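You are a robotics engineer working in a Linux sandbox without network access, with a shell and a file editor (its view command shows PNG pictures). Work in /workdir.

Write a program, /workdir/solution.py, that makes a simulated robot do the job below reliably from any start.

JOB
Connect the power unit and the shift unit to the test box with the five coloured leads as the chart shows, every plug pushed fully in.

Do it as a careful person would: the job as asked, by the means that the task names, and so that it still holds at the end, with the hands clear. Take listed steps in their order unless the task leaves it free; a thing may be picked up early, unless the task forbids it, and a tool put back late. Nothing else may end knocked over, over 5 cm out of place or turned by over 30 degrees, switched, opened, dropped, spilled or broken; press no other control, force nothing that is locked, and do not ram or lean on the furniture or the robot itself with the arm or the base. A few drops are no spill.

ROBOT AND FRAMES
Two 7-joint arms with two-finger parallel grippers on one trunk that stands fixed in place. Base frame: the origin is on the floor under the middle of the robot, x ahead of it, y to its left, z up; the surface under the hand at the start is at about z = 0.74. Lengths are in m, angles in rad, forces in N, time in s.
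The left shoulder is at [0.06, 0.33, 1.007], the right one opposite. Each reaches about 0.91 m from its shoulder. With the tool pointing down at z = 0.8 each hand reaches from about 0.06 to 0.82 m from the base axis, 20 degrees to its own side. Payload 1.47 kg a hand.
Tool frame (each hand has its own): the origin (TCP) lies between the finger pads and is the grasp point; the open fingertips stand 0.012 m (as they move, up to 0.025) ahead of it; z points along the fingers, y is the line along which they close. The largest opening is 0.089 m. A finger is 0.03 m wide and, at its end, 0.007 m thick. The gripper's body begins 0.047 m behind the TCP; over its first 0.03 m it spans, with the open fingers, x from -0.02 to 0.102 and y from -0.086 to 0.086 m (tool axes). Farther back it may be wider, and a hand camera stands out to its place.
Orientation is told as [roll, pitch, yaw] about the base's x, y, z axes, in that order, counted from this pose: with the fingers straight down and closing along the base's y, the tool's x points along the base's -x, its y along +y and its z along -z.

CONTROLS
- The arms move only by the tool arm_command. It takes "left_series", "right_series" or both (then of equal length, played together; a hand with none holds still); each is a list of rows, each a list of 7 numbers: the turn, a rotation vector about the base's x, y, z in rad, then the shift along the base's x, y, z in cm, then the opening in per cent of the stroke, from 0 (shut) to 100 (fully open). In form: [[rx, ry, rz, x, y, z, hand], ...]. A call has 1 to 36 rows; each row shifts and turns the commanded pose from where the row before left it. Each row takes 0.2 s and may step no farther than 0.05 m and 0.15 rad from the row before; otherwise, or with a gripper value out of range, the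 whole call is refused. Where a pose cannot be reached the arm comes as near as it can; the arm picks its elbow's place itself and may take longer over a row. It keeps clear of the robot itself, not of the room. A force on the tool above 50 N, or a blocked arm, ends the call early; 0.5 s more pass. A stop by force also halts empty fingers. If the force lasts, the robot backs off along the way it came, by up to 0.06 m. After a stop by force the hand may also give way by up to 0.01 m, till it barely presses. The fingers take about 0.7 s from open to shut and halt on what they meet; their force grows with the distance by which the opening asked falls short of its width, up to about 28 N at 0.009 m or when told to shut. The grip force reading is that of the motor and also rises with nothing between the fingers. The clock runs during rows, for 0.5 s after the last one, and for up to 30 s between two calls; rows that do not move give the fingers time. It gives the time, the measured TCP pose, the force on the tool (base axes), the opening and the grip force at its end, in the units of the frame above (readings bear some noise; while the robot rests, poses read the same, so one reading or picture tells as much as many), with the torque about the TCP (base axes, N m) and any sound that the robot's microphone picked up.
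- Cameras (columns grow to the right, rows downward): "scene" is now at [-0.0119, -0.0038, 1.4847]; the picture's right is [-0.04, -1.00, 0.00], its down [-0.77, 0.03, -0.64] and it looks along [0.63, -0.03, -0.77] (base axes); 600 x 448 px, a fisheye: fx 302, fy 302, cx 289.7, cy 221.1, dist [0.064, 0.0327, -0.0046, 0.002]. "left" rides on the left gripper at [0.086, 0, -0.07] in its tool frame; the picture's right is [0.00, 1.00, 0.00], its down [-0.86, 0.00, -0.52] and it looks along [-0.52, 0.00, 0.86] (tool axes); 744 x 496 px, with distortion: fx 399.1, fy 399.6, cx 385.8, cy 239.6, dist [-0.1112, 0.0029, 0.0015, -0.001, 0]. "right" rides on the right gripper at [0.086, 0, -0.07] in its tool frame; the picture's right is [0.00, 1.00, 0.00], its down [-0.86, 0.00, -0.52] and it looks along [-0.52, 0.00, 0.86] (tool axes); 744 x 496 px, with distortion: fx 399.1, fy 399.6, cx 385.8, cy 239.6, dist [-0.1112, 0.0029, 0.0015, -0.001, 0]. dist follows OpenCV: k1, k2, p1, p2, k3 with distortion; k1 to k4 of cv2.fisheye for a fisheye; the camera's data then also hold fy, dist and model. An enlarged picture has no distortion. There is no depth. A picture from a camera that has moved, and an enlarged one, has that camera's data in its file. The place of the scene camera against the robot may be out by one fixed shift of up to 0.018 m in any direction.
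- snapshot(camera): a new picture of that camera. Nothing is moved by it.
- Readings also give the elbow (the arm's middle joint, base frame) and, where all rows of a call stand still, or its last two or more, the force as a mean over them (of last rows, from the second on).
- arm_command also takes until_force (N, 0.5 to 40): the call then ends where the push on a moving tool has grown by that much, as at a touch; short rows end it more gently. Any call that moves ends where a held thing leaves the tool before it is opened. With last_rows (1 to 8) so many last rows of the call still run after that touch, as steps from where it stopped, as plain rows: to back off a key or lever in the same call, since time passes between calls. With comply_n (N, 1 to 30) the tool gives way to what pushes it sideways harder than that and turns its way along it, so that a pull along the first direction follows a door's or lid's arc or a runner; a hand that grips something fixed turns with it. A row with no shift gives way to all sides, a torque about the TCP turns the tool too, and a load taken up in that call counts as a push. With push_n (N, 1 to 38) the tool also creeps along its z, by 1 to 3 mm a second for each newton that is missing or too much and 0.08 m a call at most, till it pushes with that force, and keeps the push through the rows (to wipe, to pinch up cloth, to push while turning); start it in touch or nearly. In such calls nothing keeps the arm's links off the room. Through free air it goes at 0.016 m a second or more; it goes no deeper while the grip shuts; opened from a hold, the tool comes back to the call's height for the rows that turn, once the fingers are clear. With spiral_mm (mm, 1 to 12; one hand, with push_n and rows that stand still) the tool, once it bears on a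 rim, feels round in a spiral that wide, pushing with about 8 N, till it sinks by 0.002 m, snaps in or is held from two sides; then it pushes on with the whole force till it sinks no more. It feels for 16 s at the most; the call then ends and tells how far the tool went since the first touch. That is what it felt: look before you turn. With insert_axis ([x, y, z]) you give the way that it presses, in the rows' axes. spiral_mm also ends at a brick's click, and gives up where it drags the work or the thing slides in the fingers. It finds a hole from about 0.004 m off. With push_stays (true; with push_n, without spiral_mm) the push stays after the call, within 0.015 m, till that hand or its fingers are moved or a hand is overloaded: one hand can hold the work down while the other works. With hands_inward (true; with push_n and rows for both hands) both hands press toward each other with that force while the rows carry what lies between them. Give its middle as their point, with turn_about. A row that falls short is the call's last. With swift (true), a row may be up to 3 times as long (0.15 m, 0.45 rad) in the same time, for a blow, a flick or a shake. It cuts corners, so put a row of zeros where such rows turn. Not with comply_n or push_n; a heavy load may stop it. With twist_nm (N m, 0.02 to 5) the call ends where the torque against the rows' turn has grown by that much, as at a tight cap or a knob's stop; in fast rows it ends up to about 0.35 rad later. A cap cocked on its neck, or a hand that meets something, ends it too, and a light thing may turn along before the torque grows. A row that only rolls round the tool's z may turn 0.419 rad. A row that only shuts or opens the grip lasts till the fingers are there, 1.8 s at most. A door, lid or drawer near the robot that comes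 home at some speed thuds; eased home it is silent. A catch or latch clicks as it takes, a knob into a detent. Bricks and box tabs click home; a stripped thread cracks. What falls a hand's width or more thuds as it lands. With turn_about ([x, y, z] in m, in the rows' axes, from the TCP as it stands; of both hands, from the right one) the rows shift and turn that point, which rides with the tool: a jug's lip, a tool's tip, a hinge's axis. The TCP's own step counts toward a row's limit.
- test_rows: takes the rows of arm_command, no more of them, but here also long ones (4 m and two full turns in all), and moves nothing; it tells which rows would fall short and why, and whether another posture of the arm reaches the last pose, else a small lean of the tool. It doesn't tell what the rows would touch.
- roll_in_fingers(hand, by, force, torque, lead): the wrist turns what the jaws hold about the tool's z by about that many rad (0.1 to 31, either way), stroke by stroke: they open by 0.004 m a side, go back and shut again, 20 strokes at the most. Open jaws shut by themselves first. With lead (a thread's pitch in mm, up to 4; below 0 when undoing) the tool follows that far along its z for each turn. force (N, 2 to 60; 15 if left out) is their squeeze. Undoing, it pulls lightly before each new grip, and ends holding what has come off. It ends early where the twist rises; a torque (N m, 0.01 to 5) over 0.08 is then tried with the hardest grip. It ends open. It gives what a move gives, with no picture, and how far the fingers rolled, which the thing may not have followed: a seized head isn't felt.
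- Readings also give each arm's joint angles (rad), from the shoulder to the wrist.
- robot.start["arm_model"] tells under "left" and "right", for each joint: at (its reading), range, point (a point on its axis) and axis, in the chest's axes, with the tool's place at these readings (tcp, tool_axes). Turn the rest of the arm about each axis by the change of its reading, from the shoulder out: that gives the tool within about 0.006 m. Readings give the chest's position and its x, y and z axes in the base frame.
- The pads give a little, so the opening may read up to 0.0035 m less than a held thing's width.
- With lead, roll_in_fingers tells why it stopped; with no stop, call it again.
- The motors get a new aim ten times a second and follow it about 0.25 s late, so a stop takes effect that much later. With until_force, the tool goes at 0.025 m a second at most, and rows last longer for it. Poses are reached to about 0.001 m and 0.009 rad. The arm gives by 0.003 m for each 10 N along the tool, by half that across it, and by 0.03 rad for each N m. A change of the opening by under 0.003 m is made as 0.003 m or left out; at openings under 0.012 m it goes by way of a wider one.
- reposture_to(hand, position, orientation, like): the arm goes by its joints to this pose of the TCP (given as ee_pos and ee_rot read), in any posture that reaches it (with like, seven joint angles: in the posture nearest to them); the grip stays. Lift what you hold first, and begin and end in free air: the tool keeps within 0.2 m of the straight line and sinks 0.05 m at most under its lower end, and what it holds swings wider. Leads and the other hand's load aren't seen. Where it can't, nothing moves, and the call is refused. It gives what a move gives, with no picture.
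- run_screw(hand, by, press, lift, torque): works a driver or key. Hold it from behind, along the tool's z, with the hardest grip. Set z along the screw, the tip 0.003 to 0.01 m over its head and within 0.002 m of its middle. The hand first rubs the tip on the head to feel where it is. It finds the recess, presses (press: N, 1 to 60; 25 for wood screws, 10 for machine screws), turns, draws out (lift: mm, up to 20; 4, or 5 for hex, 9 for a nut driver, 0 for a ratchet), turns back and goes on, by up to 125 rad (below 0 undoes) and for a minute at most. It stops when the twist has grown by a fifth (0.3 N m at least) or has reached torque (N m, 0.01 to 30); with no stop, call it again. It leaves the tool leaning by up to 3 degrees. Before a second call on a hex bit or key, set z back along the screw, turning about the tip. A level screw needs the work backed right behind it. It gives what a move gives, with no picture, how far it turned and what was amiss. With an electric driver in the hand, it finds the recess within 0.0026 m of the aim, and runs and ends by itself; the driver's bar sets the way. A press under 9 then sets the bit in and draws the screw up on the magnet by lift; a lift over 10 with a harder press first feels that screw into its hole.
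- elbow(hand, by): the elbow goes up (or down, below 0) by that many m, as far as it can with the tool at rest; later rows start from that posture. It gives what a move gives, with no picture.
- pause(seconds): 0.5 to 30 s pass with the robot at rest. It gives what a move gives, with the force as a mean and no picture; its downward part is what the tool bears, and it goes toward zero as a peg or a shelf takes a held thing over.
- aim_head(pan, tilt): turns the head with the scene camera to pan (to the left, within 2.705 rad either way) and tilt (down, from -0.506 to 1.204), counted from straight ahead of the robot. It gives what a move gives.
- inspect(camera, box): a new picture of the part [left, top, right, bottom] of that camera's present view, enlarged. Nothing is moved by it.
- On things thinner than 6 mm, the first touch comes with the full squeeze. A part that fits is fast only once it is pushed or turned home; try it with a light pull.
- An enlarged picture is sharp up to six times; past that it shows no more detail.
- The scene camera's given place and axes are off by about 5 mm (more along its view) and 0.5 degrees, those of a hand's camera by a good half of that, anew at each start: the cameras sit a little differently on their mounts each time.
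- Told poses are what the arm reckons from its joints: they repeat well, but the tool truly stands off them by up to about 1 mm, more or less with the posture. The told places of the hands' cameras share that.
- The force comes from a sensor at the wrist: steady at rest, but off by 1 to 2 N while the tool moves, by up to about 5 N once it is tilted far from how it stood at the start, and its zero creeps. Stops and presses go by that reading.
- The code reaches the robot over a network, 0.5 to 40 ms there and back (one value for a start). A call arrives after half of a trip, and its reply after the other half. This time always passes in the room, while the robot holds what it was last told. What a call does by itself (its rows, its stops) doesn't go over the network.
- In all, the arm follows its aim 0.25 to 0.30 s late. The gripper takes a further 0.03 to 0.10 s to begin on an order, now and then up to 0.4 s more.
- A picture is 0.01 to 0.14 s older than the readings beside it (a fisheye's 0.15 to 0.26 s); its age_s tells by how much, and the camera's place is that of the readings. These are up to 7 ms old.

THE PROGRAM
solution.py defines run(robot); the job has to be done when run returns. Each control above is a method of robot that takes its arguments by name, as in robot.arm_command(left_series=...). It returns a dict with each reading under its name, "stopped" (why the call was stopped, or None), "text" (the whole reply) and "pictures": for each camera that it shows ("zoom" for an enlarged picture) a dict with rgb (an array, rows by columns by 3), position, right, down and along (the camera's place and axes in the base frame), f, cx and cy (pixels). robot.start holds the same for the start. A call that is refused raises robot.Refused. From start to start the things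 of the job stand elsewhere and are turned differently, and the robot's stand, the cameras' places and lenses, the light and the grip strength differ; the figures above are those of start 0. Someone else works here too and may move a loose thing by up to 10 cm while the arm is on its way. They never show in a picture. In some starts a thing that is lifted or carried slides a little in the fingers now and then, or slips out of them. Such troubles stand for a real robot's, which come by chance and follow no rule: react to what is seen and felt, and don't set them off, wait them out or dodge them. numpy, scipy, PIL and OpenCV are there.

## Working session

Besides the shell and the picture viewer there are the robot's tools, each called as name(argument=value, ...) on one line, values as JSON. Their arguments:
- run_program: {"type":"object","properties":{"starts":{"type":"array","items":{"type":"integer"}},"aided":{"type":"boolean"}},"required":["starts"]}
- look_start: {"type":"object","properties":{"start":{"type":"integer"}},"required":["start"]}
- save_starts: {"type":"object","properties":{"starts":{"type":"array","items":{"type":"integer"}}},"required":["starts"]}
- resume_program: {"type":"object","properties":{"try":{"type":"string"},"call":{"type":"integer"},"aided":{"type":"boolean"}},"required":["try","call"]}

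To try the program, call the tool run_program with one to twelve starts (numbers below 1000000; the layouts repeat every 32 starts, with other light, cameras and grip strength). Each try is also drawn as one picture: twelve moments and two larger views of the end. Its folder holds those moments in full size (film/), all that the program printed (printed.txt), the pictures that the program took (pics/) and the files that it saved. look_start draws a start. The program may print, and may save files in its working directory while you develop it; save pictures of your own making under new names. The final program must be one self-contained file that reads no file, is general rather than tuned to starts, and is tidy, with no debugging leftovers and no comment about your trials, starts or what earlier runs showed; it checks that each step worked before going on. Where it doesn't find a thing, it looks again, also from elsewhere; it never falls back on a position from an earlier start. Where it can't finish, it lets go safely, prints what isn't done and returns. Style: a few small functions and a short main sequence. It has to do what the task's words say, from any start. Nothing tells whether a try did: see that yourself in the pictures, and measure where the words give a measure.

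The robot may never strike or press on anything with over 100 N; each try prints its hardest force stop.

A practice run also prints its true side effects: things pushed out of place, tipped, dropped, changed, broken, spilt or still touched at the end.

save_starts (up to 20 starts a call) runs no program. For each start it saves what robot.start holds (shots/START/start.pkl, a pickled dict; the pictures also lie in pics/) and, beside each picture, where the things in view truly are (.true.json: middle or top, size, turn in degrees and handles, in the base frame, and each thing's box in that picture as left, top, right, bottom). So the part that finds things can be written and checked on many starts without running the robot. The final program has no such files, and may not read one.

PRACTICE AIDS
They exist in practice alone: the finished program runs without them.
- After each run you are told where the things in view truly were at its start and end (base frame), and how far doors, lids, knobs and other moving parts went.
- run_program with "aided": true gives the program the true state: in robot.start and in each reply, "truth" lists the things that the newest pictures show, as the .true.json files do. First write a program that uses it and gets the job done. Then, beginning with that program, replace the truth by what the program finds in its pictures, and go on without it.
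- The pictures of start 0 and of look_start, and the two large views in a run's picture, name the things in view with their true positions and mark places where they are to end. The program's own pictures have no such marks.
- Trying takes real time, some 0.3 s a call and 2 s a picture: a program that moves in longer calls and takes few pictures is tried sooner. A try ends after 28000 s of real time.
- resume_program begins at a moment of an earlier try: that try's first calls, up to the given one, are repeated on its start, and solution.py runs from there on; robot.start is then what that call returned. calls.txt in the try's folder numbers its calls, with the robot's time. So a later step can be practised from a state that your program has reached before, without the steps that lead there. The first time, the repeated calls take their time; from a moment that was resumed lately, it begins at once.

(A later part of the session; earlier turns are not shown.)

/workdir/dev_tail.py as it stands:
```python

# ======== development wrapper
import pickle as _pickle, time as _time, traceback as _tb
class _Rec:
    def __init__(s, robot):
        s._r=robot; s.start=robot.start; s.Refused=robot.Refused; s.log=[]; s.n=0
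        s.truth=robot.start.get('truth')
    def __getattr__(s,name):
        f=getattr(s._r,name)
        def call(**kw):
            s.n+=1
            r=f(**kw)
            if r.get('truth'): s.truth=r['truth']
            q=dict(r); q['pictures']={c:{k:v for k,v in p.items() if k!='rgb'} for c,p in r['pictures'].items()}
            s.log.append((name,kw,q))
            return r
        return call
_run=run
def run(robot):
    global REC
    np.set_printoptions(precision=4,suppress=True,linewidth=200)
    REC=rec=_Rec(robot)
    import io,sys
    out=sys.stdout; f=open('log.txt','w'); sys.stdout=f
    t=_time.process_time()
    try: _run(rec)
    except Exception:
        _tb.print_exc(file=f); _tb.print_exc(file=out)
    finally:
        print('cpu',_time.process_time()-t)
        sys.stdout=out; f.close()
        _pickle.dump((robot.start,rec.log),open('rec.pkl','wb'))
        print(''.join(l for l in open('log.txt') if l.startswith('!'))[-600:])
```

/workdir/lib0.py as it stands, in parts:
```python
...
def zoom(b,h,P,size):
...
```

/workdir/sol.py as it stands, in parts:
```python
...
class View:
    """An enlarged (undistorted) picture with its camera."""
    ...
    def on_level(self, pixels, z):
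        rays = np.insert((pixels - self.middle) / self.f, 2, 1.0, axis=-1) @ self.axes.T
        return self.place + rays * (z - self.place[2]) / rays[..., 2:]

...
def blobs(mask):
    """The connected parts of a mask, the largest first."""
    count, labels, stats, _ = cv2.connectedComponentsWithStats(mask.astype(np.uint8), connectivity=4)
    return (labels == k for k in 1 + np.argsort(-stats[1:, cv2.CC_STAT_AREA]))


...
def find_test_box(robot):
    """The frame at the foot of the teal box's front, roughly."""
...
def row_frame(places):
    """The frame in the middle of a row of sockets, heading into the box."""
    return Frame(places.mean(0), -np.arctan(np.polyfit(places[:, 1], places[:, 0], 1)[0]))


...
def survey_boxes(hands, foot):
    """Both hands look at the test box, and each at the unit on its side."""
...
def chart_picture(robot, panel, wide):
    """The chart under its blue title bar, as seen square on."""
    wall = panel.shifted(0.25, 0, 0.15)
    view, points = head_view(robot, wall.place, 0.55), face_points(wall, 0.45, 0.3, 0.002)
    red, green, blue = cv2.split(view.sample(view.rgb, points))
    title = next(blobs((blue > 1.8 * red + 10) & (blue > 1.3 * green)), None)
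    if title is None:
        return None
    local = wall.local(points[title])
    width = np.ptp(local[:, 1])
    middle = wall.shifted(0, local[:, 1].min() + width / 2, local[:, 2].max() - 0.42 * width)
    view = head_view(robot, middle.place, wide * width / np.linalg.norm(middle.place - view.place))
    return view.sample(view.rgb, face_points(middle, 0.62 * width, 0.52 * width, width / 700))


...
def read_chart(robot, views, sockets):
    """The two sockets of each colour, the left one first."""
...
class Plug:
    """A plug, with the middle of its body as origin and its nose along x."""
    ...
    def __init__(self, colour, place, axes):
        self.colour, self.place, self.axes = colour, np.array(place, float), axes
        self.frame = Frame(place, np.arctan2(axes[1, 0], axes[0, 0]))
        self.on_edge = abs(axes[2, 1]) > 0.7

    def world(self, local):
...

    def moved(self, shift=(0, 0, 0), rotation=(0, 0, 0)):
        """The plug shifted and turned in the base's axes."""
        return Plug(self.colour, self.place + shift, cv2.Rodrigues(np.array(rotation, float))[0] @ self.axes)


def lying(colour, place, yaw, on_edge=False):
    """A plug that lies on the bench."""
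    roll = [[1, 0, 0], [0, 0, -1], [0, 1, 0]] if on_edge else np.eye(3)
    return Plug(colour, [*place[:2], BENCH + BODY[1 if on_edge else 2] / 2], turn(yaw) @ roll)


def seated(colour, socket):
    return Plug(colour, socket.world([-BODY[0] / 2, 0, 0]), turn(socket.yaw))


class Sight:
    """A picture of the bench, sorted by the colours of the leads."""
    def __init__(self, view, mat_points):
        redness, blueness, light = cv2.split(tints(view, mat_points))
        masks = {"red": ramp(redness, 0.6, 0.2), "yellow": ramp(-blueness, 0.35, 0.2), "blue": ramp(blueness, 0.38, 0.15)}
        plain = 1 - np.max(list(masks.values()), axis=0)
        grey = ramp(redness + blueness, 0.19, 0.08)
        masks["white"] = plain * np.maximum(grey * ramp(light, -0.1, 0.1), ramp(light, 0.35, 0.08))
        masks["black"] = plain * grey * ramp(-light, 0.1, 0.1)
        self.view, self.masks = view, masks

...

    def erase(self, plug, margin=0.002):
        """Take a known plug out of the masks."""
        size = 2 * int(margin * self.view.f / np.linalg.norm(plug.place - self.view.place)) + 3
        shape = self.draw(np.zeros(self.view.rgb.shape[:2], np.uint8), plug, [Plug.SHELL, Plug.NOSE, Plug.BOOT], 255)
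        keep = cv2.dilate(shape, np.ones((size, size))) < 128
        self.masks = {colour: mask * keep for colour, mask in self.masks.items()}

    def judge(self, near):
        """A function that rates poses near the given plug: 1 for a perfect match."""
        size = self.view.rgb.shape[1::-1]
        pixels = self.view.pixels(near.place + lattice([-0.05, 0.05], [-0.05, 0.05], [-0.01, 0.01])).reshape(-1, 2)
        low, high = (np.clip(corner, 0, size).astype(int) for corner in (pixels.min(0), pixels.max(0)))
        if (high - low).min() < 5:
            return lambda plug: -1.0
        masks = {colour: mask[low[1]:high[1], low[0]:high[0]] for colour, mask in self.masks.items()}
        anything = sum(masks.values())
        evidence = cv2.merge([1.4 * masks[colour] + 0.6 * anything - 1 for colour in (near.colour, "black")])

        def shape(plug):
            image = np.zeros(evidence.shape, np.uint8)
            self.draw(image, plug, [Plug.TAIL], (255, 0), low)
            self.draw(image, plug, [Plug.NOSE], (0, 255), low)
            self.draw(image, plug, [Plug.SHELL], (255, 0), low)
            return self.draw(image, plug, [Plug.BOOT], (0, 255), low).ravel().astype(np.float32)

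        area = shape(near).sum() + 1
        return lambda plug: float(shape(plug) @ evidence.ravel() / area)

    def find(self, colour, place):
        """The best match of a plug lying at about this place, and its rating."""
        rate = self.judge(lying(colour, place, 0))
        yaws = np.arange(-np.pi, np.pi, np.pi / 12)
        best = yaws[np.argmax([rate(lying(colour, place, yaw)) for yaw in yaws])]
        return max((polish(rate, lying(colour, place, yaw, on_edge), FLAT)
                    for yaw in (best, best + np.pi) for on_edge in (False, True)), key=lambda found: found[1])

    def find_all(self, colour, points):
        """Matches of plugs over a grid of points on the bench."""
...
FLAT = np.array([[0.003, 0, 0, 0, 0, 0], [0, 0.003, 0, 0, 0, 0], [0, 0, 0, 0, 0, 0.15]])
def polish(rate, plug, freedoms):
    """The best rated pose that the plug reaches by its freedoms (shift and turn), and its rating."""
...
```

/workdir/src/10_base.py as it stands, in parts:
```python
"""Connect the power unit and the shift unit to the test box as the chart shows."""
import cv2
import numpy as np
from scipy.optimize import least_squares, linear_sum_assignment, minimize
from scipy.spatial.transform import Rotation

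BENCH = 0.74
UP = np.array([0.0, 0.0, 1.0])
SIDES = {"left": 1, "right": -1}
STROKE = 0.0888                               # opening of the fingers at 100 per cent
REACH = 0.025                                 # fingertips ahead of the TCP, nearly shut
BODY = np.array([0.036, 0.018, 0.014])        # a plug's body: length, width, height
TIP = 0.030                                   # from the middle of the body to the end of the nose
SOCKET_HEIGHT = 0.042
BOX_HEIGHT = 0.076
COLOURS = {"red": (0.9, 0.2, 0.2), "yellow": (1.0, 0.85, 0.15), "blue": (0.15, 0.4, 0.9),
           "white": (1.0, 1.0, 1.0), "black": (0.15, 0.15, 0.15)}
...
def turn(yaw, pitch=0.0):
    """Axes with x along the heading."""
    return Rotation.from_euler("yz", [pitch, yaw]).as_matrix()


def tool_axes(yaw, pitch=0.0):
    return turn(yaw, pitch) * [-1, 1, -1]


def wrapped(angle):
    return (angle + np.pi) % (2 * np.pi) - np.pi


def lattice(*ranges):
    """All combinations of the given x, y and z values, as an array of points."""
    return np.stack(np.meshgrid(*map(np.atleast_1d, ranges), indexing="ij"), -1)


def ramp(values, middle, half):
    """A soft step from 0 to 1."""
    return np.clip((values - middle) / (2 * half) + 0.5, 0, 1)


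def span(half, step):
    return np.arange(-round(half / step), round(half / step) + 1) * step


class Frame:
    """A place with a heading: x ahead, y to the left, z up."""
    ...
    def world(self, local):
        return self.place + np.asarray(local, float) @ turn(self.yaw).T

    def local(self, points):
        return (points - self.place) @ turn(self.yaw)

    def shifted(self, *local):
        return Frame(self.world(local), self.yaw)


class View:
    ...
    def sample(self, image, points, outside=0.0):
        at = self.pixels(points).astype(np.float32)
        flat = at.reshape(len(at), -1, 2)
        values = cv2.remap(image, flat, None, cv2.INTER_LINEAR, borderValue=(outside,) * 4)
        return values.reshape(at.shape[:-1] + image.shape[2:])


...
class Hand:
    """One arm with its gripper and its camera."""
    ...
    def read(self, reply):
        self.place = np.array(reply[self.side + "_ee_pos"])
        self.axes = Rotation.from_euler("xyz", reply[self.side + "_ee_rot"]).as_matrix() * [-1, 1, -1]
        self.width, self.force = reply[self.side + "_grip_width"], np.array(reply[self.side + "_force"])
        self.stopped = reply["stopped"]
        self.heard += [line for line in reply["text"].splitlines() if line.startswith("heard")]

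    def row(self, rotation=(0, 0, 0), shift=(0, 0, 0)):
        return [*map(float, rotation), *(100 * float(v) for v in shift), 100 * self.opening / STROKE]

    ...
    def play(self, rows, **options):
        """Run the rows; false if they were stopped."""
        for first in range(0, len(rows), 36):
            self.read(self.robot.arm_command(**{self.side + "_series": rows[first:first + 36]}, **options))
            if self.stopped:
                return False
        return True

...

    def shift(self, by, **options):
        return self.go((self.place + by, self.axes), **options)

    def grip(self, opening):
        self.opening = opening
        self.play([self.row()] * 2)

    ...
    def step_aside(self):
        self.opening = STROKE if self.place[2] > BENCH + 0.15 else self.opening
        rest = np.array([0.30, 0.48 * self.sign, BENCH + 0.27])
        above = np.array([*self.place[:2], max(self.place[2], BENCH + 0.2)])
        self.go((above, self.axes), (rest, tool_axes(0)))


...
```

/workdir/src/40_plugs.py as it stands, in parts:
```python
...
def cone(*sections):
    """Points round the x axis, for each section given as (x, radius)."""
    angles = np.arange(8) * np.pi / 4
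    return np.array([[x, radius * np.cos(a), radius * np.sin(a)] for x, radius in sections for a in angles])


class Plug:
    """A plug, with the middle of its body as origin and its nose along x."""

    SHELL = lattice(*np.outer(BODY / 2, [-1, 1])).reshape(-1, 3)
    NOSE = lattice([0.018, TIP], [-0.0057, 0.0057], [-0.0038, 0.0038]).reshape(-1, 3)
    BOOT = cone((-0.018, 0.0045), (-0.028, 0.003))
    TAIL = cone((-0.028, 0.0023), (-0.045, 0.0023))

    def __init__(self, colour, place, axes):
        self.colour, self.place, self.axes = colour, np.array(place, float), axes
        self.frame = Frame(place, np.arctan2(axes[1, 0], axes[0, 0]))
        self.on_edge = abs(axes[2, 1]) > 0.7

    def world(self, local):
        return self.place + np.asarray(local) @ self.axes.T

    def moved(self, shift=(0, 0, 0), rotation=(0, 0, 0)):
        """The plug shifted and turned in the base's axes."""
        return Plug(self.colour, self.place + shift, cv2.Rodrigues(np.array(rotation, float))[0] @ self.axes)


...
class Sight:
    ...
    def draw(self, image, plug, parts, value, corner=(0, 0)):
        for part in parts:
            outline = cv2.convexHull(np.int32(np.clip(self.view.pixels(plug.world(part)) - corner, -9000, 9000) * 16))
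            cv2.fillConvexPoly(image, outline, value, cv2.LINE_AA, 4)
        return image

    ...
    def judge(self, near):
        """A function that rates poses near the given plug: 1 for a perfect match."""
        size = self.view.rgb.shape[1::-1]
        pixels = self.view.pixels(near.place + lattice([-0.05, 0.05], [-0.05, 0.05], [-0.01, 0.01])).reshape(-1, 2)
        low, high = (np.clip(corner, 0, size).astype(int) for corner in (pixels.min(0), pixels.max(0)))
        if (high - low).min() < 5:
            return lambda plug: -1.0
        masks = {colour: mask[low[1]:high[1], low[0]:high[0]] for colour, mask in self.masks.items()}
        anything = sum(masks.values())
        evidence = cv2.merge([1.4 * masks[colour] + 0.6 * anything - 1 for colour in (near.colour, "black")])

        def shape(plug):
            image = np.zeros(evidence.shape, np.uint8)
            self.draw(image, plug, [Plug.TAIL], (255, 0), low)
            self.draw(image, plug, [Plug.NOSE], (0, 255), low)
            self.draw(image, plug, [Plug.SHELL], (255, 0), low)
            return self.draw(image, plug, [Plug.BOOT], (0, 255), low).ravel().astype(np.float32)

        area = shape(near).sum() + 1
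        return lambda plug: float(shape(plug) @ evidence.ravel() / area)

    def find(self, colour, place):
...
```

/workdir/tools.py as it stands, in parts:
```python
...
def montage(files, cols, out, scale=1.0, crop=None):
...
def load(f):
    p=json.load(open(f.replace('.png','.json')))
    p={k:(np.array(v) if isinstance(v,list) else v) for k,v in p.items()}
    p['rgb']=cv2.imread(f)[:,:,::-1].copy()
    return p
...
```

View /workdir/view/a.png

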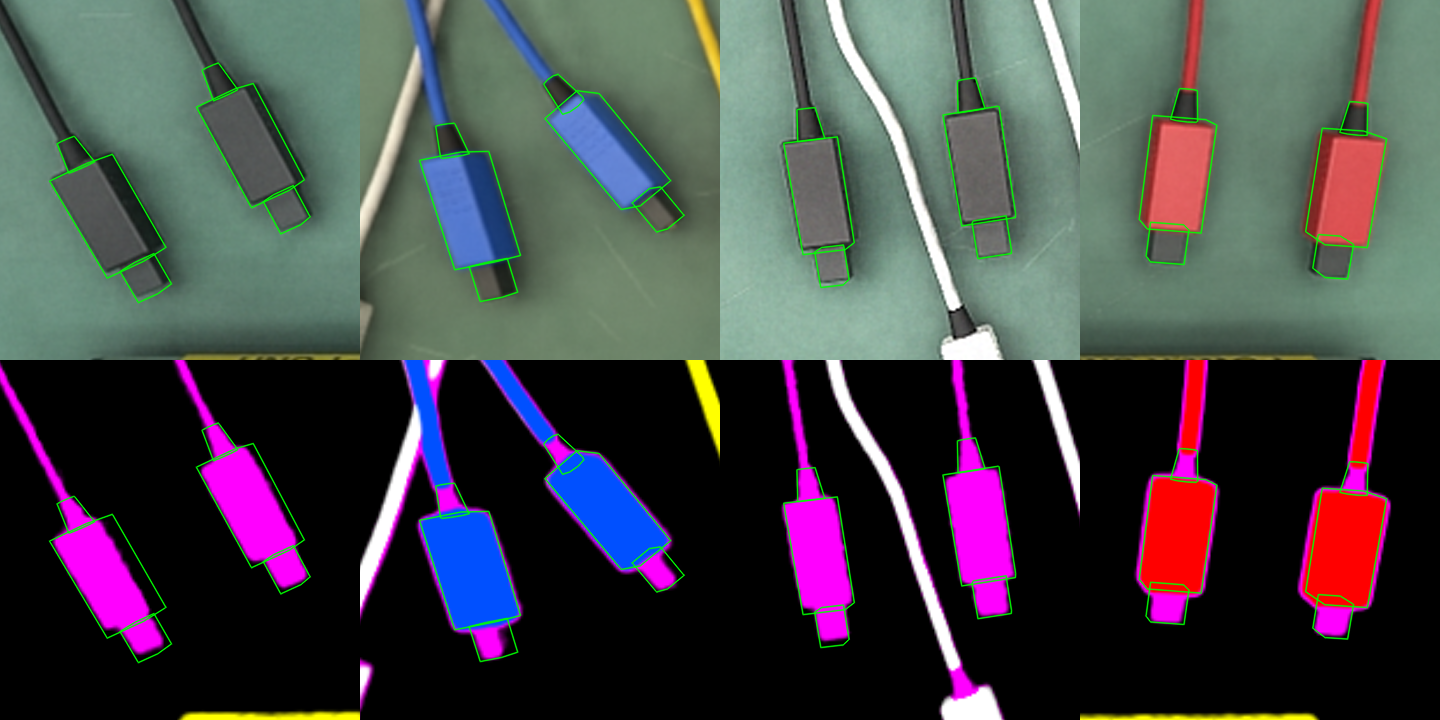

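```bash
cd /workdir && python3 - <<'EOF'
s=open('src/40_plugs.py').read()
s=s.replace('''plain * grey * ramp(-light, 0.1, 0.1)''','''plain * np.maximum(grey * ramp(-light, 0.1, 0.1), ramp(-light, 0.8, 0.12))''')
s=s.replace('''        self.on_edge = abs(axes[2, 1]) > 0.7
''','')
s=s.replace('''def lying(colour, place, yaw, on_edge=False):
    """A plug that lies on the bench."""
    roll = [[1, 0, 0], [0, 0, -1], [0, 1, 0]] if on_edge else np.eye(3)
    return Plug(colour, [*place[:2], BENCH + BODY[1 if on_edge else 2] / 2], turn(yaw) @ roll)
''','''def lying(colour, place, yaw):
    return Plug(colour, [*place[:2], BENCH + BODY[2] / 2], turn(yaw))
''')
s=s.replace('''        return max((polish(rate, lying(colour, place, yaw, on_edge), FLAT)
                    for yaw in (best, best + np.pi) for on_edge in (False, True)), key=lambda found: found[1])
''','''        return max((polish(rate, lying(colour, place, yaw), FLAT) for yaw in (best, best + np.pi)), key=lambda found: found[1])
''')
s=s.replace('''    def moved(self''','''    def outline(self):
        """Points that cover the plug as seen from above."""
        return self.world(np.vstack([lattice(span(0.018, 0.004), [-0.009, 0, 0.009], 0).reshape(-1, 3), self.NOSE, self.BOOT]))

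    def moved(self''')
s=s.replace('''    def judge(self''','''    def cable(self, colour, points):
        """Those points of a grid on the bench that a cable of this colour covers."""
        mask = self.view.sample(self.masks[colour], points + 0.004 * UP)
        return points[cv2.blur(mask, (2, 2)) > 0.6]

    def judge(self''')
open('src/40_plugs.py','w').write(s)
s=open('src/10_base.py').read()
s=s.replace('''SOCKET_HEIGHT = 0.042''','''CABLE = 0.36                                  # length of a lead between its plugs
SOCKET_HEIGHT = 0.042''')
s=s.replace('''import cv2
''','''from functools import lru_cache

import cv2
''')
s=s.replace('''from scipy.spatial.transform''','''from scipy.spatial.distance import cdist
from scipy.spatial.transform''')
s=s.replace('''    def shift(self, by''','''    def reaches(self, *poses):
        rows = self.rows(poses, step=0.5)
        return len(rows) <= 36 and "every row is in reach" in self.robot.test_rows(**{self.side + "_series": rows})["text"]

    def shift(self, by''')
open('src/10_base.py','w').write(s)
EOF
cat > src/50_plan.py <<'EOF'

# ---------------------------------------------------------------- what lies where, and what comes next

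class Job:
    """The hands, the sockets, and the leads as they were last seen."""

    def __init__(self, hands, panel, wiring):
        self.hands, self.panel = hands, panel
        self.open = {colour: list(sockets) for colour, sockets in wiring.items()}
        self.filled, self.loose, self.cables = {}, [], {}

    def plugs(self):
        return self.loose + [seated(colour, socket) for socket, colour in self.filled.items()]

    def survey(self, offset):
        """Find the loose plugs and the cables, with each hand above its half of the bench."""
        for hand in self.hands:
            hand.go(hand.aimed(self.panel.world([offset[0] - 0.04, (offset[1] + 0.16) * hand.sign, 0]), 0.34, self.panel.yaw, 0.3))
        self.loose, sights, matches = [], [], []
        for hand in self.hands:
            points = self.panel.world(lattice(np.arange(-0.30, -0.012, 0.002), hand.sign * np.arange(-0.02, 0.56, 0.002), 0)[:, :, 0])
            sight = Sight(hand.look(points[::5, ::5]), points[::3, ::3])
            for plug in self.plugs():
                sight.erase(plug)
            matches += [match for colour in COLOURS if self.open[colour] for match in sight.find_all(colour, points)]
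            sights.append((sight, points))
        for plug, rating in sorted(matches, key=lambda match: -match[1]):
            mates = [other for other in self.loose if other.colour == plug.colour]
            apart = all(np.linalg.norm(other.place - plug.place) > 0.015 for other in mates)
            if rating > 0.35 and apart and len(mates) < len(self.open[plug.colour]):
                self.loose.append(plug)
                print('   loose', plug.colour, self.panel.local(plug.place)[:2], round(np.degrees(plug.frame.yaw)), round(rating, 2))  # DEBUG
                for sight, _ in sights:
                    sight.erase(plug)
        self.cables = {colour: np.vstack([sight.cable(colour, points) for sight, points in sights]) for colour in COLOURS}

    def socket_for(self, plug):
        """The left plug of a lead goes to its left socket."""
        mates = [other.place[1] for other in self.loose if other.colour == plug.colour and other is not plug]
        sockets = sorted(self.open[plug.colour], key=lambda socket: socket.place[1])
        if not mates:
            return min(sockets, key=lambda socket: np.linalg.norm(socket.place - plug.place))
        return sockets[int(plug.place[1] > mates[0])]


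def course(one, other):
    """How a lead will roughly lie between two plugs, from the first one on."""
    t = np.linspace(0, 1, 80)[:, None]
    for arm in np.arange(0.04, 0.3, 0.01):
        a, b, c, d = one.world([-0.028, 0, 0]), one.world([-0.028 - arm, 0, 0]), other.world([-0.028 - arm, 0, 0]), other.world([-0.028, 0, 0])
        curve = (1 - t) ** 3 * a + 3 * t * (1 - t) ** 2 * b + 3 * t ** 2 * (1 - t) * c + t ** 3 * d
        if np.linalg.norm(np.diff(curve, axis=0), axis=1).sum() > CABLE:
            break
    return np.vstack([one.outline(), curve[:-16]])


def crowding(plug, points):
    """From 0 where the points leave the plug free to be taken, to 1 where they cover it."""
    if not len(points):
        return 0.0
    gaps = cdist(plug.world(lattice([-0.016, -0.005, 0.006], 0, 0)[:, 0, 0])[:, :2], points[:, :2]).min(0)
    return float(ramp(-np.sort(gaps)[min(2, len(gaps) - 1)], -0.024, 0.014) ** 2)


def next_plug(job, setbacks):
    """The first plug of the order in which the leads will cover the fewest plugs."""
    loose = job.loose
    ends = [seated(plug.colour, job.socket_for(plug)) for plug in loose]

    @lru_cache(None)
    def hindrance(k, colour, moved):
        if not moved:
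            bodies = [plug.outline() for plug in job.plugs() if plug.colour == colour and plug is not loose[k]]
            return crowding(loose[k], np.vstack([np.zeros((0, 3))] + bodies + [job.cables[colour]] * (colour != loose[k].colour)))
        pair = [ends[i] for i in moved] + [plug for plug in job.plugs() if plug.colour == colour and plug not in [loose[i] for i in moved]]
        if len(pair) < 2:
            return crowding(loose[k], pair[0].outline())
        return crowding(loose[k], np.vstack([course(*pair)] + [course(*pair[::-1])] * (colour != loose[k].colour)))

    @lru_cache(None)
    def effort(moved):
        options = [(sum(hindrance(k, colour, tuple(i for i in sorted(moved) if loose[i].colour == colour)) for colour in COLOURS)
                    + (0 if moved else setbacks.get(loose[k].colour, 0)) + 0.98 * effort(moved | {k})[0], k)
                   for k in range(len(loose)) if k not in moved]
        return min(options, default=(0.0, None))

    print('   effort', effort(frozenset()))  # DEBUG
    return loose[effort(frozenset())[1]]
EOF
cat > src/60_hands.py <<'EOF'

# ---------------------------------------------------------------- handling a plug

FINGERS = 0.028                               # opening with which the fingers straddle a plug
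CARRY = BENCH + 0.10                          # height of the TCP above the plugs in their sockets
HOVER = BENCH + 0.16


def upright(frame, height):
    return np.array([*frame.place[:2], height]), tool_axes(frame.yaw)


def choose_hand(job, plug, socket):
    """The hand that reaches both plug and socket; the other one makes way."""
    lean = plug.place[1] + socket.place[1] + 0.2 * plug.frame.yaw
    hand, other = sorted(job.hands, key=lambda hand: -hand.sign * lean)
    other.step_aside()
    return hand


def close_look(job, hand, plug):
    """Look at the plug from above the grasp; gives the picture and the plug, or None if it is gone."""
    hand.opening = STROKE
    if not hand.go(upright(plug.frame, HOVER)):
        return None, None
    points = plug.frame.world(lattice(np.arange(-0.10, 0.06, 0.002), span(0.07, 0.002), -BODY[2] / 2)[:, :, 0])
    sight = Sight(hand.look(points), points)
    found, rating = polish(sight.judge(plug), plug, FLAT)
    print('   close', 1000 * plug.frame.local(found.place)[:2], round(np.degrees(found.frame.yaw - plug.frame.yaw), 1), round(rating, 2), truth_of(found))  # DEBUG
    return sight, found if rating > 0.4 else None


def strangers(job, sight, plug):
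    """Points of all that lies round the plug: other plugs, and cables."""
    others = [other for other in job.plugs() if other.colour != plug.colour or np.linalg.norm(other.place - plug.place) > 0.012]
    grid = plug.frame.world(lattice(np.arange(-0.14, 0.06, 0.0015), span(0.08, 0.0015), -BODY[2] / 2)[:, :, 0])
    cables = [sight.cable(colour, grid) for colour in COLOURS if colour not in (plug.colour, "black")]
    sight.erase(plug, 0.001)
    if plug.colour != "black":
        cables.append(sight.cable("black", grid))
    own = sight.cable(plug.colour, grid)
    cables.append(own[abs(plug.frame.local(own)[:, 1]) > 0.008])
    return np.vstack([np.zeros((0, 3))] + [other.outline() for other in others]), np.vstack(cables)


def within(frame, points, half_length, half_width):
    return int((abs(frame.local(points)[:, :2]) < [half_length, half_width]).all(1).sum())


def clear_of_boxes(job, grasp):
    return job.panel.local(grasp.world([[0.02, 0.06, 0], [0.02, -0.06, 0]]))[:, 0].max() < -0.002


def plan_grasp(job, plug, bodies, cables):
    """Where along its body to take the plug and how high the fingertips stay, or None."""
    options = []
    for along in (-0.005, -0.001, -0.009, -0.013, -0.017):
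        grasp = plug.frame.shifted(along, 0, 0)
        if clear_of_boxes(job, grasp) and not within(grasp, bodies, 0.017, 0.023) and within(grasp, cables, 0.017, 0.008) < 4:
            beside = within(grasp, cables, 0.017, 0.023)
            options.append((beside + 1000 * abs(along + 0.005), along, 0.002 if beside < 4 else 0.0055))
    print('   grasp', min(options, default=None))  # DEBUG
    return min(options)[1:] if options else None


def take(hand, grasp, clearance):
    """Lower the fingertips to this height above the bench and shut them; false if they land on something."""
    hand.opening = FINGERS
    hand.go(upright(grasp, BENCH + REACH + 0.06))
    hand.go(upright(grasp, BENCH + REACH + clearance), until_force=4)
    print('   down', hand.place[2] - BENCH - REACH, hand.stopped)  # DEBUG
    if hand.place[2] > BENCH + REACH + 0.008:
        return False
    hand.grip(0)
    print('   width', hand.width)  # DEBUG
    return True


def let_go(hand):
    hand.grip(FINGERS + 0.002)
    hand.go((np.array([*hand.place[:2], HOVER]), hand.axes))


class Hold:
    """How a plug sits in a hand."""

    def __init__(self, hand, plug):
        self.hand, self.colour = hand, plug.colour
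        self.offset, self.turned = (plug.place - hand.place) @ hand.axes, hand.axes.T @ plug.axes

    def plug(self):
        return Plug(self.colour, self.hand.place + self.hand.axes @ self.offset, self.hand.axes @ self.turned)

    def pose(self, plug):
        """The pose of the hand that brings the held plug to this one's pose."""
        axes = plug.axes @ self.turned.T
        return plug.place - axes @ self.offset, axes


def peek(hold, note):
    plug = hold.plug()
    hold.hand.look(plug.world(lattice([-0.045, 0.045], [-0.025, 0.025], [-0.015, 0.015])))
    print('   peek', note, REC.n, round(hold.hand.width, 4), truth_of(plug), hold.hand.heard)  # DEBUG


def insert(job, hold, socket):
    """Carry the plug to the socket and push it home; true if it snapped in at full depth."""
    hand, home = hold.hand, seated(hold.colour, socket)
    ahead = home.axes[:, 0]
    lifted = np.array([*hand.place[:2], CARRY]) - 0.008 * ahead
    hand.go((lifted, hand.axes), step=0.02)
    peek(hold, 'lifted')
    front, axes = hold.pose(home.moved(-0.024 * ahead))
    hand.go((np.array([*front[:2], CARRY]), axes), (front, axes), step=0.025)
    peek(hold, 'front')
    hand.go(hold.pose(home.moved(-0.014 * ahead)))
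    hand.heard = []
    hand.play([hand.row()] * 2, push_n=22, spiral_mm=4, insert_axis=ahead.tolist(),
              turn_about=(hold.plug().world([TIP, 0, 0]) - hand.place).tolist())
    off = home.frame.local(hold.plug().place)
    print('   pushed', 1000 * off, hand.heard, hand.stopped, hand.force)  # DEBUG
    return off[0] > -0.003 and any("snap" in sound for sound in hand.heard)


def connect(job, plug):
    """Try to bring one plug into its socket."""
    socket = job.socket_for(plug)
    hand = choose_hand(job, plug, socket)
    print('PLUG', plug.colour, hand.side, job.panel.local(plug.place)[:2], '->', job.panel.local(socket.place)[1], REC.n)  # DEBUG
    sight, plug = close_look(job, hand, plug)
    if plug is None:
        return False
    grasp = plan_grasp(job, plug, *strangers(job, sight, plug))
    if grasp is None:
        return False
    done = False
    if take(hand, plug.frame.shifted(grasp[0], 0, 0), grasp[1]) and abs(hand.width - BODY[1]) < 0.0015:
        hold = Hold(hand, lying(plug.colour, Frame(hand.place, plug.frame.yaw).world([-grasp[0], 0, 0]), plug.frame.yaw))
        peek(hold, 'taken')
        done = insert(job, hold, socket)
    let_go(hand)
    if done:
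        job.open[plug.colour].remove(socket)
        job.filled[socket] = plug.colour
    return done
EOF
cat > src/90_main.py <<'EOF'


def prepare(robot):
    """Find the sockets and read the chart."""
    hands = [Hand(robot, side) for side in SIDES]
    for hand in hands:
        hand.step_aside()
    boxes, places = survey_boxes(hands, find_test_box(robot))
    panel = row_frame(np.concatenate(places))
    panel = Frame([*places[0].mean(0)[:2], BENCH], panel.yaw)
    sockets = [[Frame(place, panel.yaw) for place in box] for box in places]
    return Job(hands, panel, read_chart(robot, [box[0][1] for box in boxes], sockets))


def run(robot):
    job, setbacks = prepare(robot), {}
    for attempt in range(14):
        job.survey((0, 0))
        if not job.loose:
            break
        plug = next_plug(job, setbacks)
        if not connect(job, plug):
            setbacks[plug.colour] = setbacks.get(plug.colour, 0) + 1
    print('! filled', len(job.filled), 'attempts', attempt)
    for hand in job.hands:
        hand.step_aside()
EOF
cat >> dev_tail.py <<'EOF'
def truth_of(plug):
    ts=[t for t in (REC.truth or []) if t['name']==plug.colour+' plug']
    if not ts: return ''
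    mid=plug.world([0.006,0,0])
    t=min(ts,key=lambda t:np.linalg.norm(mid-t['centre']))
    return 'truth d=%s dyaw=%.0f tilt=%s'%(np.round(1000*(np.array(t['centre'])-mid)@plug.axes,1),np.degrees(wrapped(np.radians(t['yaw']+90)-plug.frame.yaw)),t.get('tilt'))
EOF
cat > build.sh <<'EOF'
#!/bin/bash
cd /workdir
cat src/[0-9]*.py > sol.py
if [ "$1" = final ]; then grep -v '# DEBUG$' sol.py > solution.py; else cat sol.py dev_tail.py > solution.py; fi
python3 -c "import solution"
EOF
./build.sh; cat > t5.py <<'EOF'
import pickle, time
from tools import *
from sol import *
np.set_printoptions(precision=3,suppress=True,linewidth=200)
C=pickle.load(open('cache.pkl','rb'))
class H:
    def __init__(s,sign,v): s.sign=sign; s.v=v
    def go(s,*a): pass
    def aimed(s,*a): pass
    def look(s,p): return s.v
import io,contextlib
for k,o in C.items():
    pl=o['places']; panel=Frame([*pl[0].mean(0)[:2],BENCH],0)
    S=[[Frame(p,0) for p in b] for b in pl]
    w=dict(red=[S[1][0],S[0][1]],yellow=[S[1][1],S[0][0]],blue=[S[0][2],S[2][0]],black=[S[0][4],S[2][1]],white=[S[0][3],S[2][2]])
    job=Job([H(1,o['over'][0]),H(-1,o['over'][1])],panel,w)
    t=time.time()
    with contextlib.redirect_stdout(io.StringIO()) as f:
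        job.survey((0,0)); t1=time.time(); p=next_plug(job,{})
    L=f.getvalue().splitlines()
    print(k,len(job.loose),L[-2],L[-1],p.colour,round(t1-t,1),round(time.time()-t1,1),[len(c) for c in job.cables.values()])
EOF
python3 t5.py
```

```text
1 10    loose black [-0.056 -0.2  ] -31 0.69    effort (0.0, 1) white 0.3 0.2 [403, 414, 546, 313, 278]
11 10    loose black [-0.109 -0.21 ] -13 0.66    effort (0.5752603519478107, 2) blue 0.2 0.2 [334, 427, 506, 384, 247]
13 10    loose black [-0.095 -0.226] 7 0.76    effort (0.16900418169116846, 1) blue 0.2 0.2 [340, 324, 515, 295, 219]
14 10    loose black [-0.063 -0.199] -20 0.59    effort (0.16312515433903266, 4) yellow 0.3 0.2 [276, 404, 478, 349, 195]
16 10    loose black [-0.069 -0.243] 34 0.76    effort (0.0006606874816703266, 3) yellow 0.3 0.2 [376, 415, 515, 302, 294]
19 10    loose black [-0.115 -0.176] -32 0.73    effort (0.08507566166788685, 7) black 0.3 0.2 [369, 423, 508, 302, 261]
2 10    loose black [-0.034 -0.307] -1 0.79    effort (0.10995584380161535, 1) red 0.2 0.2 [367, 412, 512, 318, 253]
3 10    loose black [-0.058 -0.215] 36 0.74    effort (0.00043568931082762276, 8) white 0.3 0.2 [349, 382, 508, 314, 284]
5 10    loose red [-0.129  0.117] -3 0.62    effort (0.7094541384145323, 3) blue 0.2 0.2 [216, 311, 515, 341, 271]
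6 10    loose black [-0.148 -0.202] -10 0.68    effort (0.040629657158300365, 1) blue 0.2 0.2 [363, 294, 343, 295, 116]
7 10    loose black [-0.128 -0.207] 26 0.69    effort (0.5758453273930425, 0) blue 0.3 0.2 [314, 402, 418, 340, 240]
8 10    loose blue [-0.121  0.036] 37 0.67    effort (0.3404384698169192, 0) yellow 0.3 0.2 [385, 416, 434, 424, 160]
0 10    loose red [-0.086  0.245] 27 0.73    effort (0.0038952244213299844, 1) black 0.4 0.2 [367, 504, 556, 372, 3262]
18 10    loose red [-0.094  0.237] 4 0.79    effort (0.4721088413203981, 2) white 0.4 0.2 [363, 466, 436, 512, 2270]
```

```bash
cd /workdir && python3 - <<'EOF'
s=open('src/40_plugs.py').read()
s=s.replace('''    TAIL = cone((-0.028, 0.0023), (-0.045, 0.0023))
''','''    TAIL = cone((-0.028, 0.0023), (-0.045, 0.0023))
    BESIDE_TAIL = lattice([-0.048, -0.030], [-0.011, 0.011], 0).reshape(-1, 3)
''')
s=s.replace('''        evidence = cv2.merge([1.4 * masks[colour] + 0.6 * anything - 1 for colour in (near.colour, "black")])
''','''        evidence = [1.4 * masks[colour] + 0.6 * anything - 1 for colour in (near.colour, "black")]
        evidence = cv2.merge(evidence + [-2 * masks[near.colour]]).ravel()
''')
s=s.replace('''            image = np.zeros(evidence.shape, np.uint8)
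            self.draw(image, plug, [Plug.TAIL], (255, 0), low)
            self.draw(image, plug, [Plug.NOSE], (0, 255), low)
            self.draw(image, plug, [Plug.SHELL], (255, 0), low)
            return self.draw(image, plug, [Plug.BOOT], (0, 255), low).ravel().astype(np.float32)

        area = shape(near).sum() + 1
        return lambda plug: float(shape(plug) @ evidence.ravel() / area)
''','''            image = np.zeros((*anything.shape, 3), np.uint8)
            for part, channel in ((Plug.BESIDE_TAIL, 2), (Plug.TAIL, 0), (Plug.NOSE, 1), (Plug.SHELL, 0), (Plug.BOOT, 1)):
                self.draw(image, plug, [part], 255 * np.eye(3)[channel], low)
            return image.astype(np.float32)

        area = shape(near)[..., :2].sum() + 1
        return lambda plug: float(shape(plug).ravel() @ evidence / area)
''')
open('src/40_plugs.py','w').write(s)
EOF
./build.sh; python3 t5.py | cut -c1-60
```

```text
1 10    loose black [-0.057 -0.2  ] -32 0.63    effort (0.0,
11 10    loose black [-0.109 -0.21 ] -12 0.59    effort (0.5
13 10    loose black [-0.103 -0.173] 8 0.69    effort (0.167
14 10    loose black [-0.064 -0.199] -22 0.54    effort (0.1
16 10    loose black [-0.069 -0.244] 34 0.68    effort (0.00
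19 10    loose yellow [-0.024  0.225] 150 0.52    effort (0.
2 10    loose yellow [-0.065  0.083] -16 0.73    effort (0.1
3 10    loose black [-0.059 -0.216] 35 0.67    effort (5.661
5 10    loose red [-0.129  0.117] -3 0.57    effort (0.74076
6 10    loose black [-0.148 -0.201] -10 0.61    effort (0.03
7 10    loose black [-0.128 -0.207] 26 0.63    effort (0.585
8 10    loose blue [-0.122  0.036] 37 0.6    effort (0.34047
0 10    loose red [-0.086  0.245] 27 0.67    effort (0.40433
18 10    loose red [-0.095  0.237] 4 0.74    effort (0.03138
```

run_program(starts=[0], aided=true)

```text
start 0: the program ran to its end; ended at 53 s after 51 calls; force stops 0; side effects: none; picture: runs/012_start0/film.png
truly, at the start (base frame, m): red lead middle [0.301, 0.169, 0.743]; red plug middle [0.395, 0.248, 0.747], turned -63.0 degrees; red plug middle [0.42, 0.198, 0.747], turned -63.0 degrees; yellow lead middle [0.288, 0.06, 0.743]; yellow plug middle [0.387, 0.133, 0.747], turned -66.0 degrees; yellow plug middle [0.407, 0.082, 0.747], turned -68.0 degrees; blue lead middle [0.29, 0.006, 0.745]; blue plug middle [0.397, -0.049, 0.747], turned -101.0 degrees; blue plug middle [0.416, 0.003, 0.747], turned -104.0 degrees; white lead middle [0.287, -0.145, 0.743]; white plug middle [0.409, -0.159, 0.747], turned -83.0 degrees; white plug middle [0.402, -0.103, 0.747], turned -83.0 degrees; black lead middle [0.271, -0.28, 0.743]; black plug middle [0.394, -0.271, 0.747], turned -73.0 degrees; black plug middle [0.377, -0.218, 0.747], turned -73.0 degrees
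truly, at the end (base frame, m): red lead middle [0.301, 0.169, 0.743]; red plug middle [0.395, 0.248, 0.747], turned -63.0 degrees; red plug middle [0.42, 0.198, 0.747], turned -63.0 degrees; yellow lead middle [0.288, 0.06, 0.743]; yellow plug middle [0.387, 0.133, 0.747], turned -66.0 degrees; yellow plug middle [0.407, 0.082, 0.747], turned -68.0 degrees; blue lead middle [0.29, 0.006, 0.745]; blue plug middle [0.397, -0.049, 0.747], turned -101.0 degrees; blue plug middle [0.416, 0.003, 0.747], turned -104.0 degrees; white lead middle [0.287, -0.145, 0.743]; white plug middle [0.409, -0.159, 0.747], turned -83.0 degrees; white plug middle [0.402, -0.103, 0.747], turned -83.0 degrees; black lead middle [0.271, -0.28, 0.743]; black plug middle [0.394, -0.271, 0.747], turned -73.0 degrees; black plug middle [0.377, -0.218, 0.747], turned -73.0 degrees
Traceback (most recent call last):
  File "solution.py", line 797, in run
    try: _run(rec)
         ~~~~^^^^^
  File "solution.py", line 761, in run
    job, setbacks = prepare(robot), {}
                    ~~~~~~~^^^^^^^
  File "solution.py", line 757, in prepare
    return Job(hands, panel, read_chart(robot, [box[0][1] for box in boxes], sockets))
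                             ~~~~~~~~~~^^^^^^^^^^^^^^^^^^^^^^^^^^^^^^^^^^^^^^^^^^^^^^
  File "solution.py", line 391, in read_chart
    raise Trouble("the chart cannot be read")
<run_path>.Trouble: the chart cannot be read
```

```bash
cd /workdir && cat >> tools.py <<'EOF'
def zooms(d): return sorted(glob.glob(d+'/pics/*zoom.png'),key=lambda f:int(f.split('/')[-1].split('_')[0]))
EOF
python3 -c "
from tools import *
montage(zooms('runs/012_start0')[13:],3,'view/a.png',0.6)"
```

```text
(no output)
```

View /workdir/view/a.png

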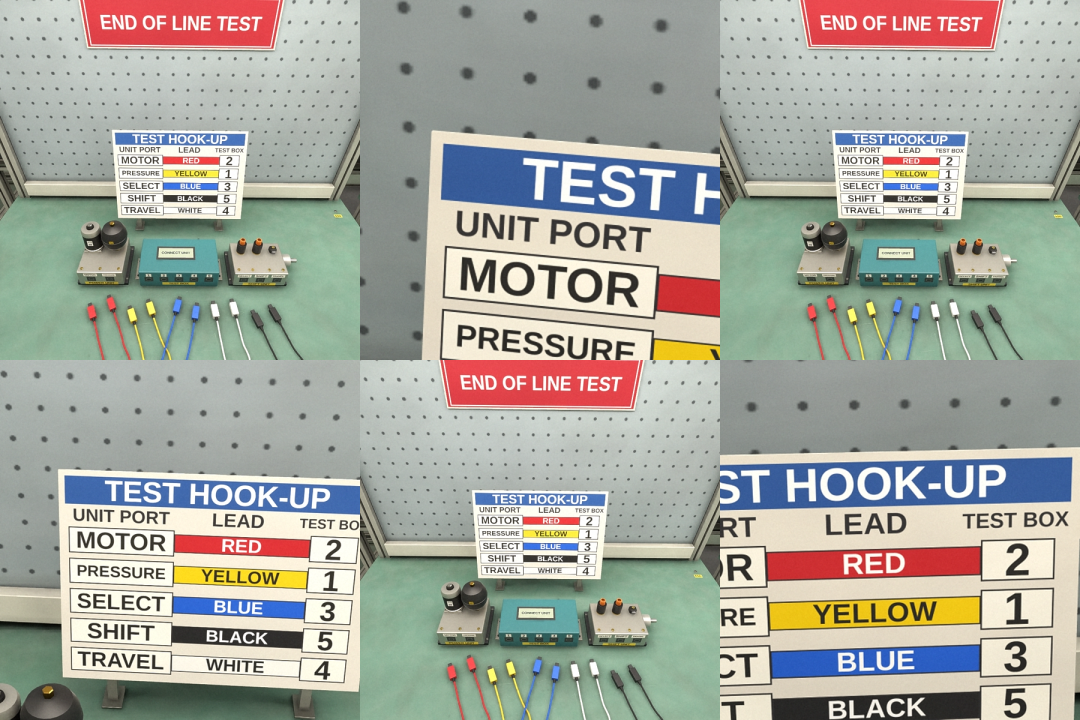

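```bash
cd /workdir && python3 - <<'EOF'
s=open('src/30_chart.py').read()
s=s.replace('''    title = next(blobs((blue > 1.8 * red + 10) & (blue > 1.3 * green)), None)
''','''    title = np.uint8((blue > 1.5 * red + 10) & (blue > 1.25 * green))
    title = next(blobs(cv2.morphologyEx(title, cv2.MORPH_CLOSE, np.ones((1, 21)))), None)
''')
open('src/30_chart.py','w').write(s)
s=open('src/40_plugs.py').read()
s=s.replace('''    def erase(self, plug, margin=0.002):
        """Take a known plug out of the masks."""
        size = 2 * int(margin * self.view.f / np.linalg.norm(plug.place - self.view.place)) + 3
        shape = self.draw(np.zeros(self.view.rgb.shape[:2], np.uint8), plug, [Plug.SHELL, Plug.NOSE, Plug.BOOT], 255)
        keep = cv2.dilate(shape, np.ones((size, size))) < 128
        self.masks = {colour: mask * keep for colour, mask in self.masks.items()}
''','''    def keep(self, where):
        self.masks = {colour: mask * where for colour, mask in self.masks.items()}

    def erase(self, plug, margin=0.002):
        """Take a known plug out of the masks."""
        size = 2 * int(margin * self.view.f / np.linalg.norm(plug.place - self.view.place)) + 3
        shape = self.draw(np.zeros(self.view.rgb.shape[:2], np.uint8), plug, [Plug.SHELL, Plug.NOSE, Plug.BOOT], 255)
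        self.keep(cv2.dilate(shape, np.ones((size, size))) < 128)

    def erase_boxes(self, panel):
        pixels = np.indices(self.view.rgb.shape[1::-1]).T
        self.keep(panel.local(self.view.on_level(pixels, BENCH + 0.01))[..., 0] < -0.003)
''')
open('src/40_plugs.py','w').write(s)
s=open('src/50_plan.py').read()
s=s.replace('''            for plug in self.plugs():
                sight.erase(plug)
''','''            sight.erase_boxes(self.panel)
            for plug in self.plugs():
                sight.erase(plug)
''')
open('src/50_plan.py','w').write(s)
s=open('src/60_hands.py').read()
s=s.replace('''    found, rating = polish(sight''','''    sight.erase_boxes(job.panel)
    found, rating = polish(sight''')
open('src/60_hands.py','w').write(s)
EOF
./build.sh; python3 t5.py | cut -c1-60 | grep '^19'; python3 - <<'EOF'
import sol
from sol import *
from tools import *
z=zooms('runs/012_start0')
for i in (13,15,17):
    def hv(r,t,h):
        print(t,h); return View(load(z[i]))
    sol.head_view=hv
    chart_picture(None,Frame([0.475,0,0.782],0),0.62)
EOF
```

```text
19 10    loose black [-0.116 -0.175] -32 0.67    effort (0.1
[0.725 0.    0.932] 0.55
[0.725  0.008  0.9784] 0.26291475885504034
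[0.725 0.    0.932] 0.55
[0.725  0.008  0.9764] 0.2625745404896652
[0.725 0.    0.932] 0.55
[0.725  0.008  0.9784] 0.26292108795364744
```

run_program(starts=[0], aided=true)

```text
start 0: the program ran to its end; ended at 322 s after 235 calls; force stops 0; side effects: none; picture: runs/013_start0/film.png
truly, at the start (base frame, m): red lead middle [0.301, 0.169, 0.743]; red plug middle [0.395, 0.248, 0.747], turned -63.0 degrees; red plug middle [0.42, 0.198, 0.747], turned -63.0 degrees; yellow lead middle [0.288, 0.06, 0.743]; yellow plug middle [0.387, 0.133, 0.747], turned -66.0 degrees; yellow plug middle [0.407, 0.082, 0.747], turned -68.0 degrees; blue lead middle [0.29, 0.006, 0.745]; blue plug middle [0.397, -0.049, 0.747], turned -101.0 degrees; blue plug middle [0.416, 0.003, 0.747], turned -104.0 degrees; white lead middle [0.287, -0.145, 0.743]; white plug middle [0.409, -0.159, 0.747], turned -83.0 degrees; white plug middle [0.402, -0.103, 0.747], turned -83.0 degrees; black lead middle [0.271, -0.28, 0.743]; black plug middle [0.394, -0.271, 0.747], turned -73.0 degrees; black plug middle [0.377, -0.218, 0.747], turned -73.0 degrees
truly, at the end (base frame, m): red lead middle [0.358, 0.154, 0.768]; red plug middle [0.463, 0.263, 0.782], turned -90.0 degrees; red plug middle [0.463, 0.045, 0.782], turned -90.0 degrees; yellow lead middle [0.348, 0.147, 0.762]; yellow plug middle [0.463, 0.207, 0.782], turned -90.0 degrees; yellow plug middle [0.463, 0.09, 0.782], turned -90.0 degrees; blue lead middle [0.355, -0.097, 0.762]; blue plug middle [0.463, -0.194, 0.782], turned -91.0 degrees; blue plug middle [0.463, 0.0, 0.782], turned -89.0 degrees; white lead middle [0.365, -0.17, 0.768]; white plug middle [0.463, -0.295, 0.782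], turned -90.0 degrees; white plug middle [0.463, -0.045, 0.782], turned -90.0 degrees; black lead middle [0.35, -0.169, 0.763]; black plug middle [0.463, -0.245, 0.782], turned -90.0 degrees; black plug middle [0.463, -0.09, 0.782], turned -89.0 degrees
! filled 10 attempts 10
```

```bash
cd /workdir && grep -v loose runs/013_start0/log.txt | cut -c1-170 | head -60
```

```text
   effort (0.13009513782901935, 1)
PLUG blue right [-0.0843 -0.0476] -> -0.19447896773278303 44
   close [0.2398 0.0721] -0.3 0.86 truth d=[-0.6  0.2  0. ] dyaw=-0 tilt=90
   grasp (0.0, -0.005, 0.002)
   down 0.0018000000000000446 None
   width 0.0179
   peek taken 50 0.0179 truth d=[-1. -0.  0.] dyaw=-0 tilt=90 []
   peek lifted 52 0.0179 truth d=[-0.5  0.  -0.1] dyaw=-0 tilt=90 []
   peek front 54 0.0179 truth d=[-0.9 -0.2 -0.3] dyaw=1 tilt=90 []
   pushed [-1.3084 -0.1981  1.8716] ['heard: snap'] stopped in row 2 (right hand): it sank and bears again, or is held from two sides; the commanded pose is now the measu
   effort (0.16464127339619058, 3)
PLUG blue left [-0.061  -0.0064] -> -1.294911766261207e-05 63
   close [-0.0447  0.0724] 0.5 0.86 truth d=[ 0.7 -0.8  0. ] dyaw=-1 tilt=90
   grasp (0.0, -0.005, 0.002)
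   down 0.0021000000000000116 None
   width 0.0179
   peek taken 69 0.0179 truth d=[ 1.1  0.7 -0. ] dyaw=0 tilt=90 []
   peek lifted 71 0.0179 truth d=[ 0.8  0.4 -0. ] dyaw=0 tilt=90 []
   peek front 73 0.0179 truth d=[0.6 0.8 0.1] dyaw=1 tilt=90 []
   pushed [-1.3941 -0.0493  0.299 ] ['heard: snap'] stopped in row 2 (left hand): it sank and bears again, or is held from two sides; the commanded pose is now the measur
   effort (0.4092902777454995, 3)
PLUG white right [-0.0786 -0.1033] -> -0.04513672544905659 82
   close [ 0.3414 -0.0737] -0.5 0.86 truth d=[-1.6  0.4  0. ] dyaw=0 tilt=90
   grasp (0.0, -0.005, 0.002)
   down 0.0018000000000000446 None
   width 0.0179
   peek taken 88 0.0179 truth d=[-1.  -0.1  0. ] dyaw=0 tilt=90 ['heard: snap']
   peek lifted 90 0.0179 truth d=[-1.2  0.2 -0.2] dyaw=0 tilt=90 ['heard: snap']
   peek front 92 0.0179 truth d=[-1.8 -0.4 -0.3] dyaw=-1 tilt=90 ['heard: snap']
   pushed [1.1584 0.7467 0.4557] ['heard: snap'] stopped in row 2 (right hand): it sank and bears again, or is held from two sides; the commanded pose is now the measured
   effort (0.1074781283628852, 3)
PLUG yellow left [-0.0734  0.0806] -> 0.0902747685315469 101
   close [ 0.5301 -0.0793] 0.2 0.85 truth d=[-0.9 -0.1  0. ] dyaw=0 tilt=90
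   grasp (0.0, -0.005, 0.002)
   down 0.0022000000000000006 None
   width 0.0179
   peek taken 107 0.0179 truth d=[-0.2  0.2 -0. ] dyaw=0 tilt=90 ['heard: snap']
   peek lifted 109 0.0179 truth d=[ 0.2 -0.4 -0.5] dyaw=0 tilt=90 ['heard: snap']
   peek front 111 0.0179 truth d=[ 0.1  0.2 -0.3] dyaw=1 tilt=90 ['heard: snap']
   pushed [-0.6646  0.0474  0.328 ] ['heard: snap'] stopped in row 2 (left hand): it sank and bears again, or is held from two sides; the commanded pose is now the measur
   effort (0.3143531007062658, 3)
PLUG red left [-0.0846  0.2463] -> 0.2626800360056916 120
   close [0.2632 0.2278] -0.4 0.85 truth d=[-0.5 -0.6  0. ] dyaw=0 tilt=90
   grasp (0.0, -0.005, 0.002)
   down 0.0020000000000000226 None
   width 0.0179
   peek taken 126 0.0179 truth d=[-1.1 -0.3  0. ] dyaw=0 tilt=90 ['heard: snap']
   peek lifted 128 0.0179 truth d=[-0.8 -0.3 -0.4] dyaw=0 tilt=90 ['heard: snap']
   peek front 130 0.0179 truth d=[-1.2  0.1  0.4] dyaw=-0 tilt=90 ['heard: snap']
   pushed [ 0.9338  0.8112 -0.8783] ['heard: snap'] stopped in row 2 (left hand): it sank and bears again, or is held from two sides; the commanded pose is now the measur
   effort (0.30580784229229835, 4)
PLUG black right [-0.1052 -0.2192] -> -0.09023971537027736 139
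   close [ 0.1529 -0.3958] -0.4 0.78 truth d=[-0.2  0.5  0. ] dyaw=-1 tilt=90
   grasp (0.0, -0.005, 0.002)
   down 0.0012999999999999887 None
   width 0.0179
   peek taken 145 0.0179 truth d=[0.3 0.4 0. ] dyaw=0 tilt=90 ['heard: snap']
   peek lifted 147 0.0179 truth d=[ 0.   0.1 -0.4] dyaw=0 tilt=90 ['heard: snap']
   peek front 149 0.0179 truth d=[0.  0.5 0.5] dyaw=-0 tilt=90 ['heard: snap']
   pushed [-0.4695  0.208   0.7638] ['heard: snap'] stopped in row 2 (right hand): it sank and bears again, or is held from two sides; the commanded pose is now the measu
```

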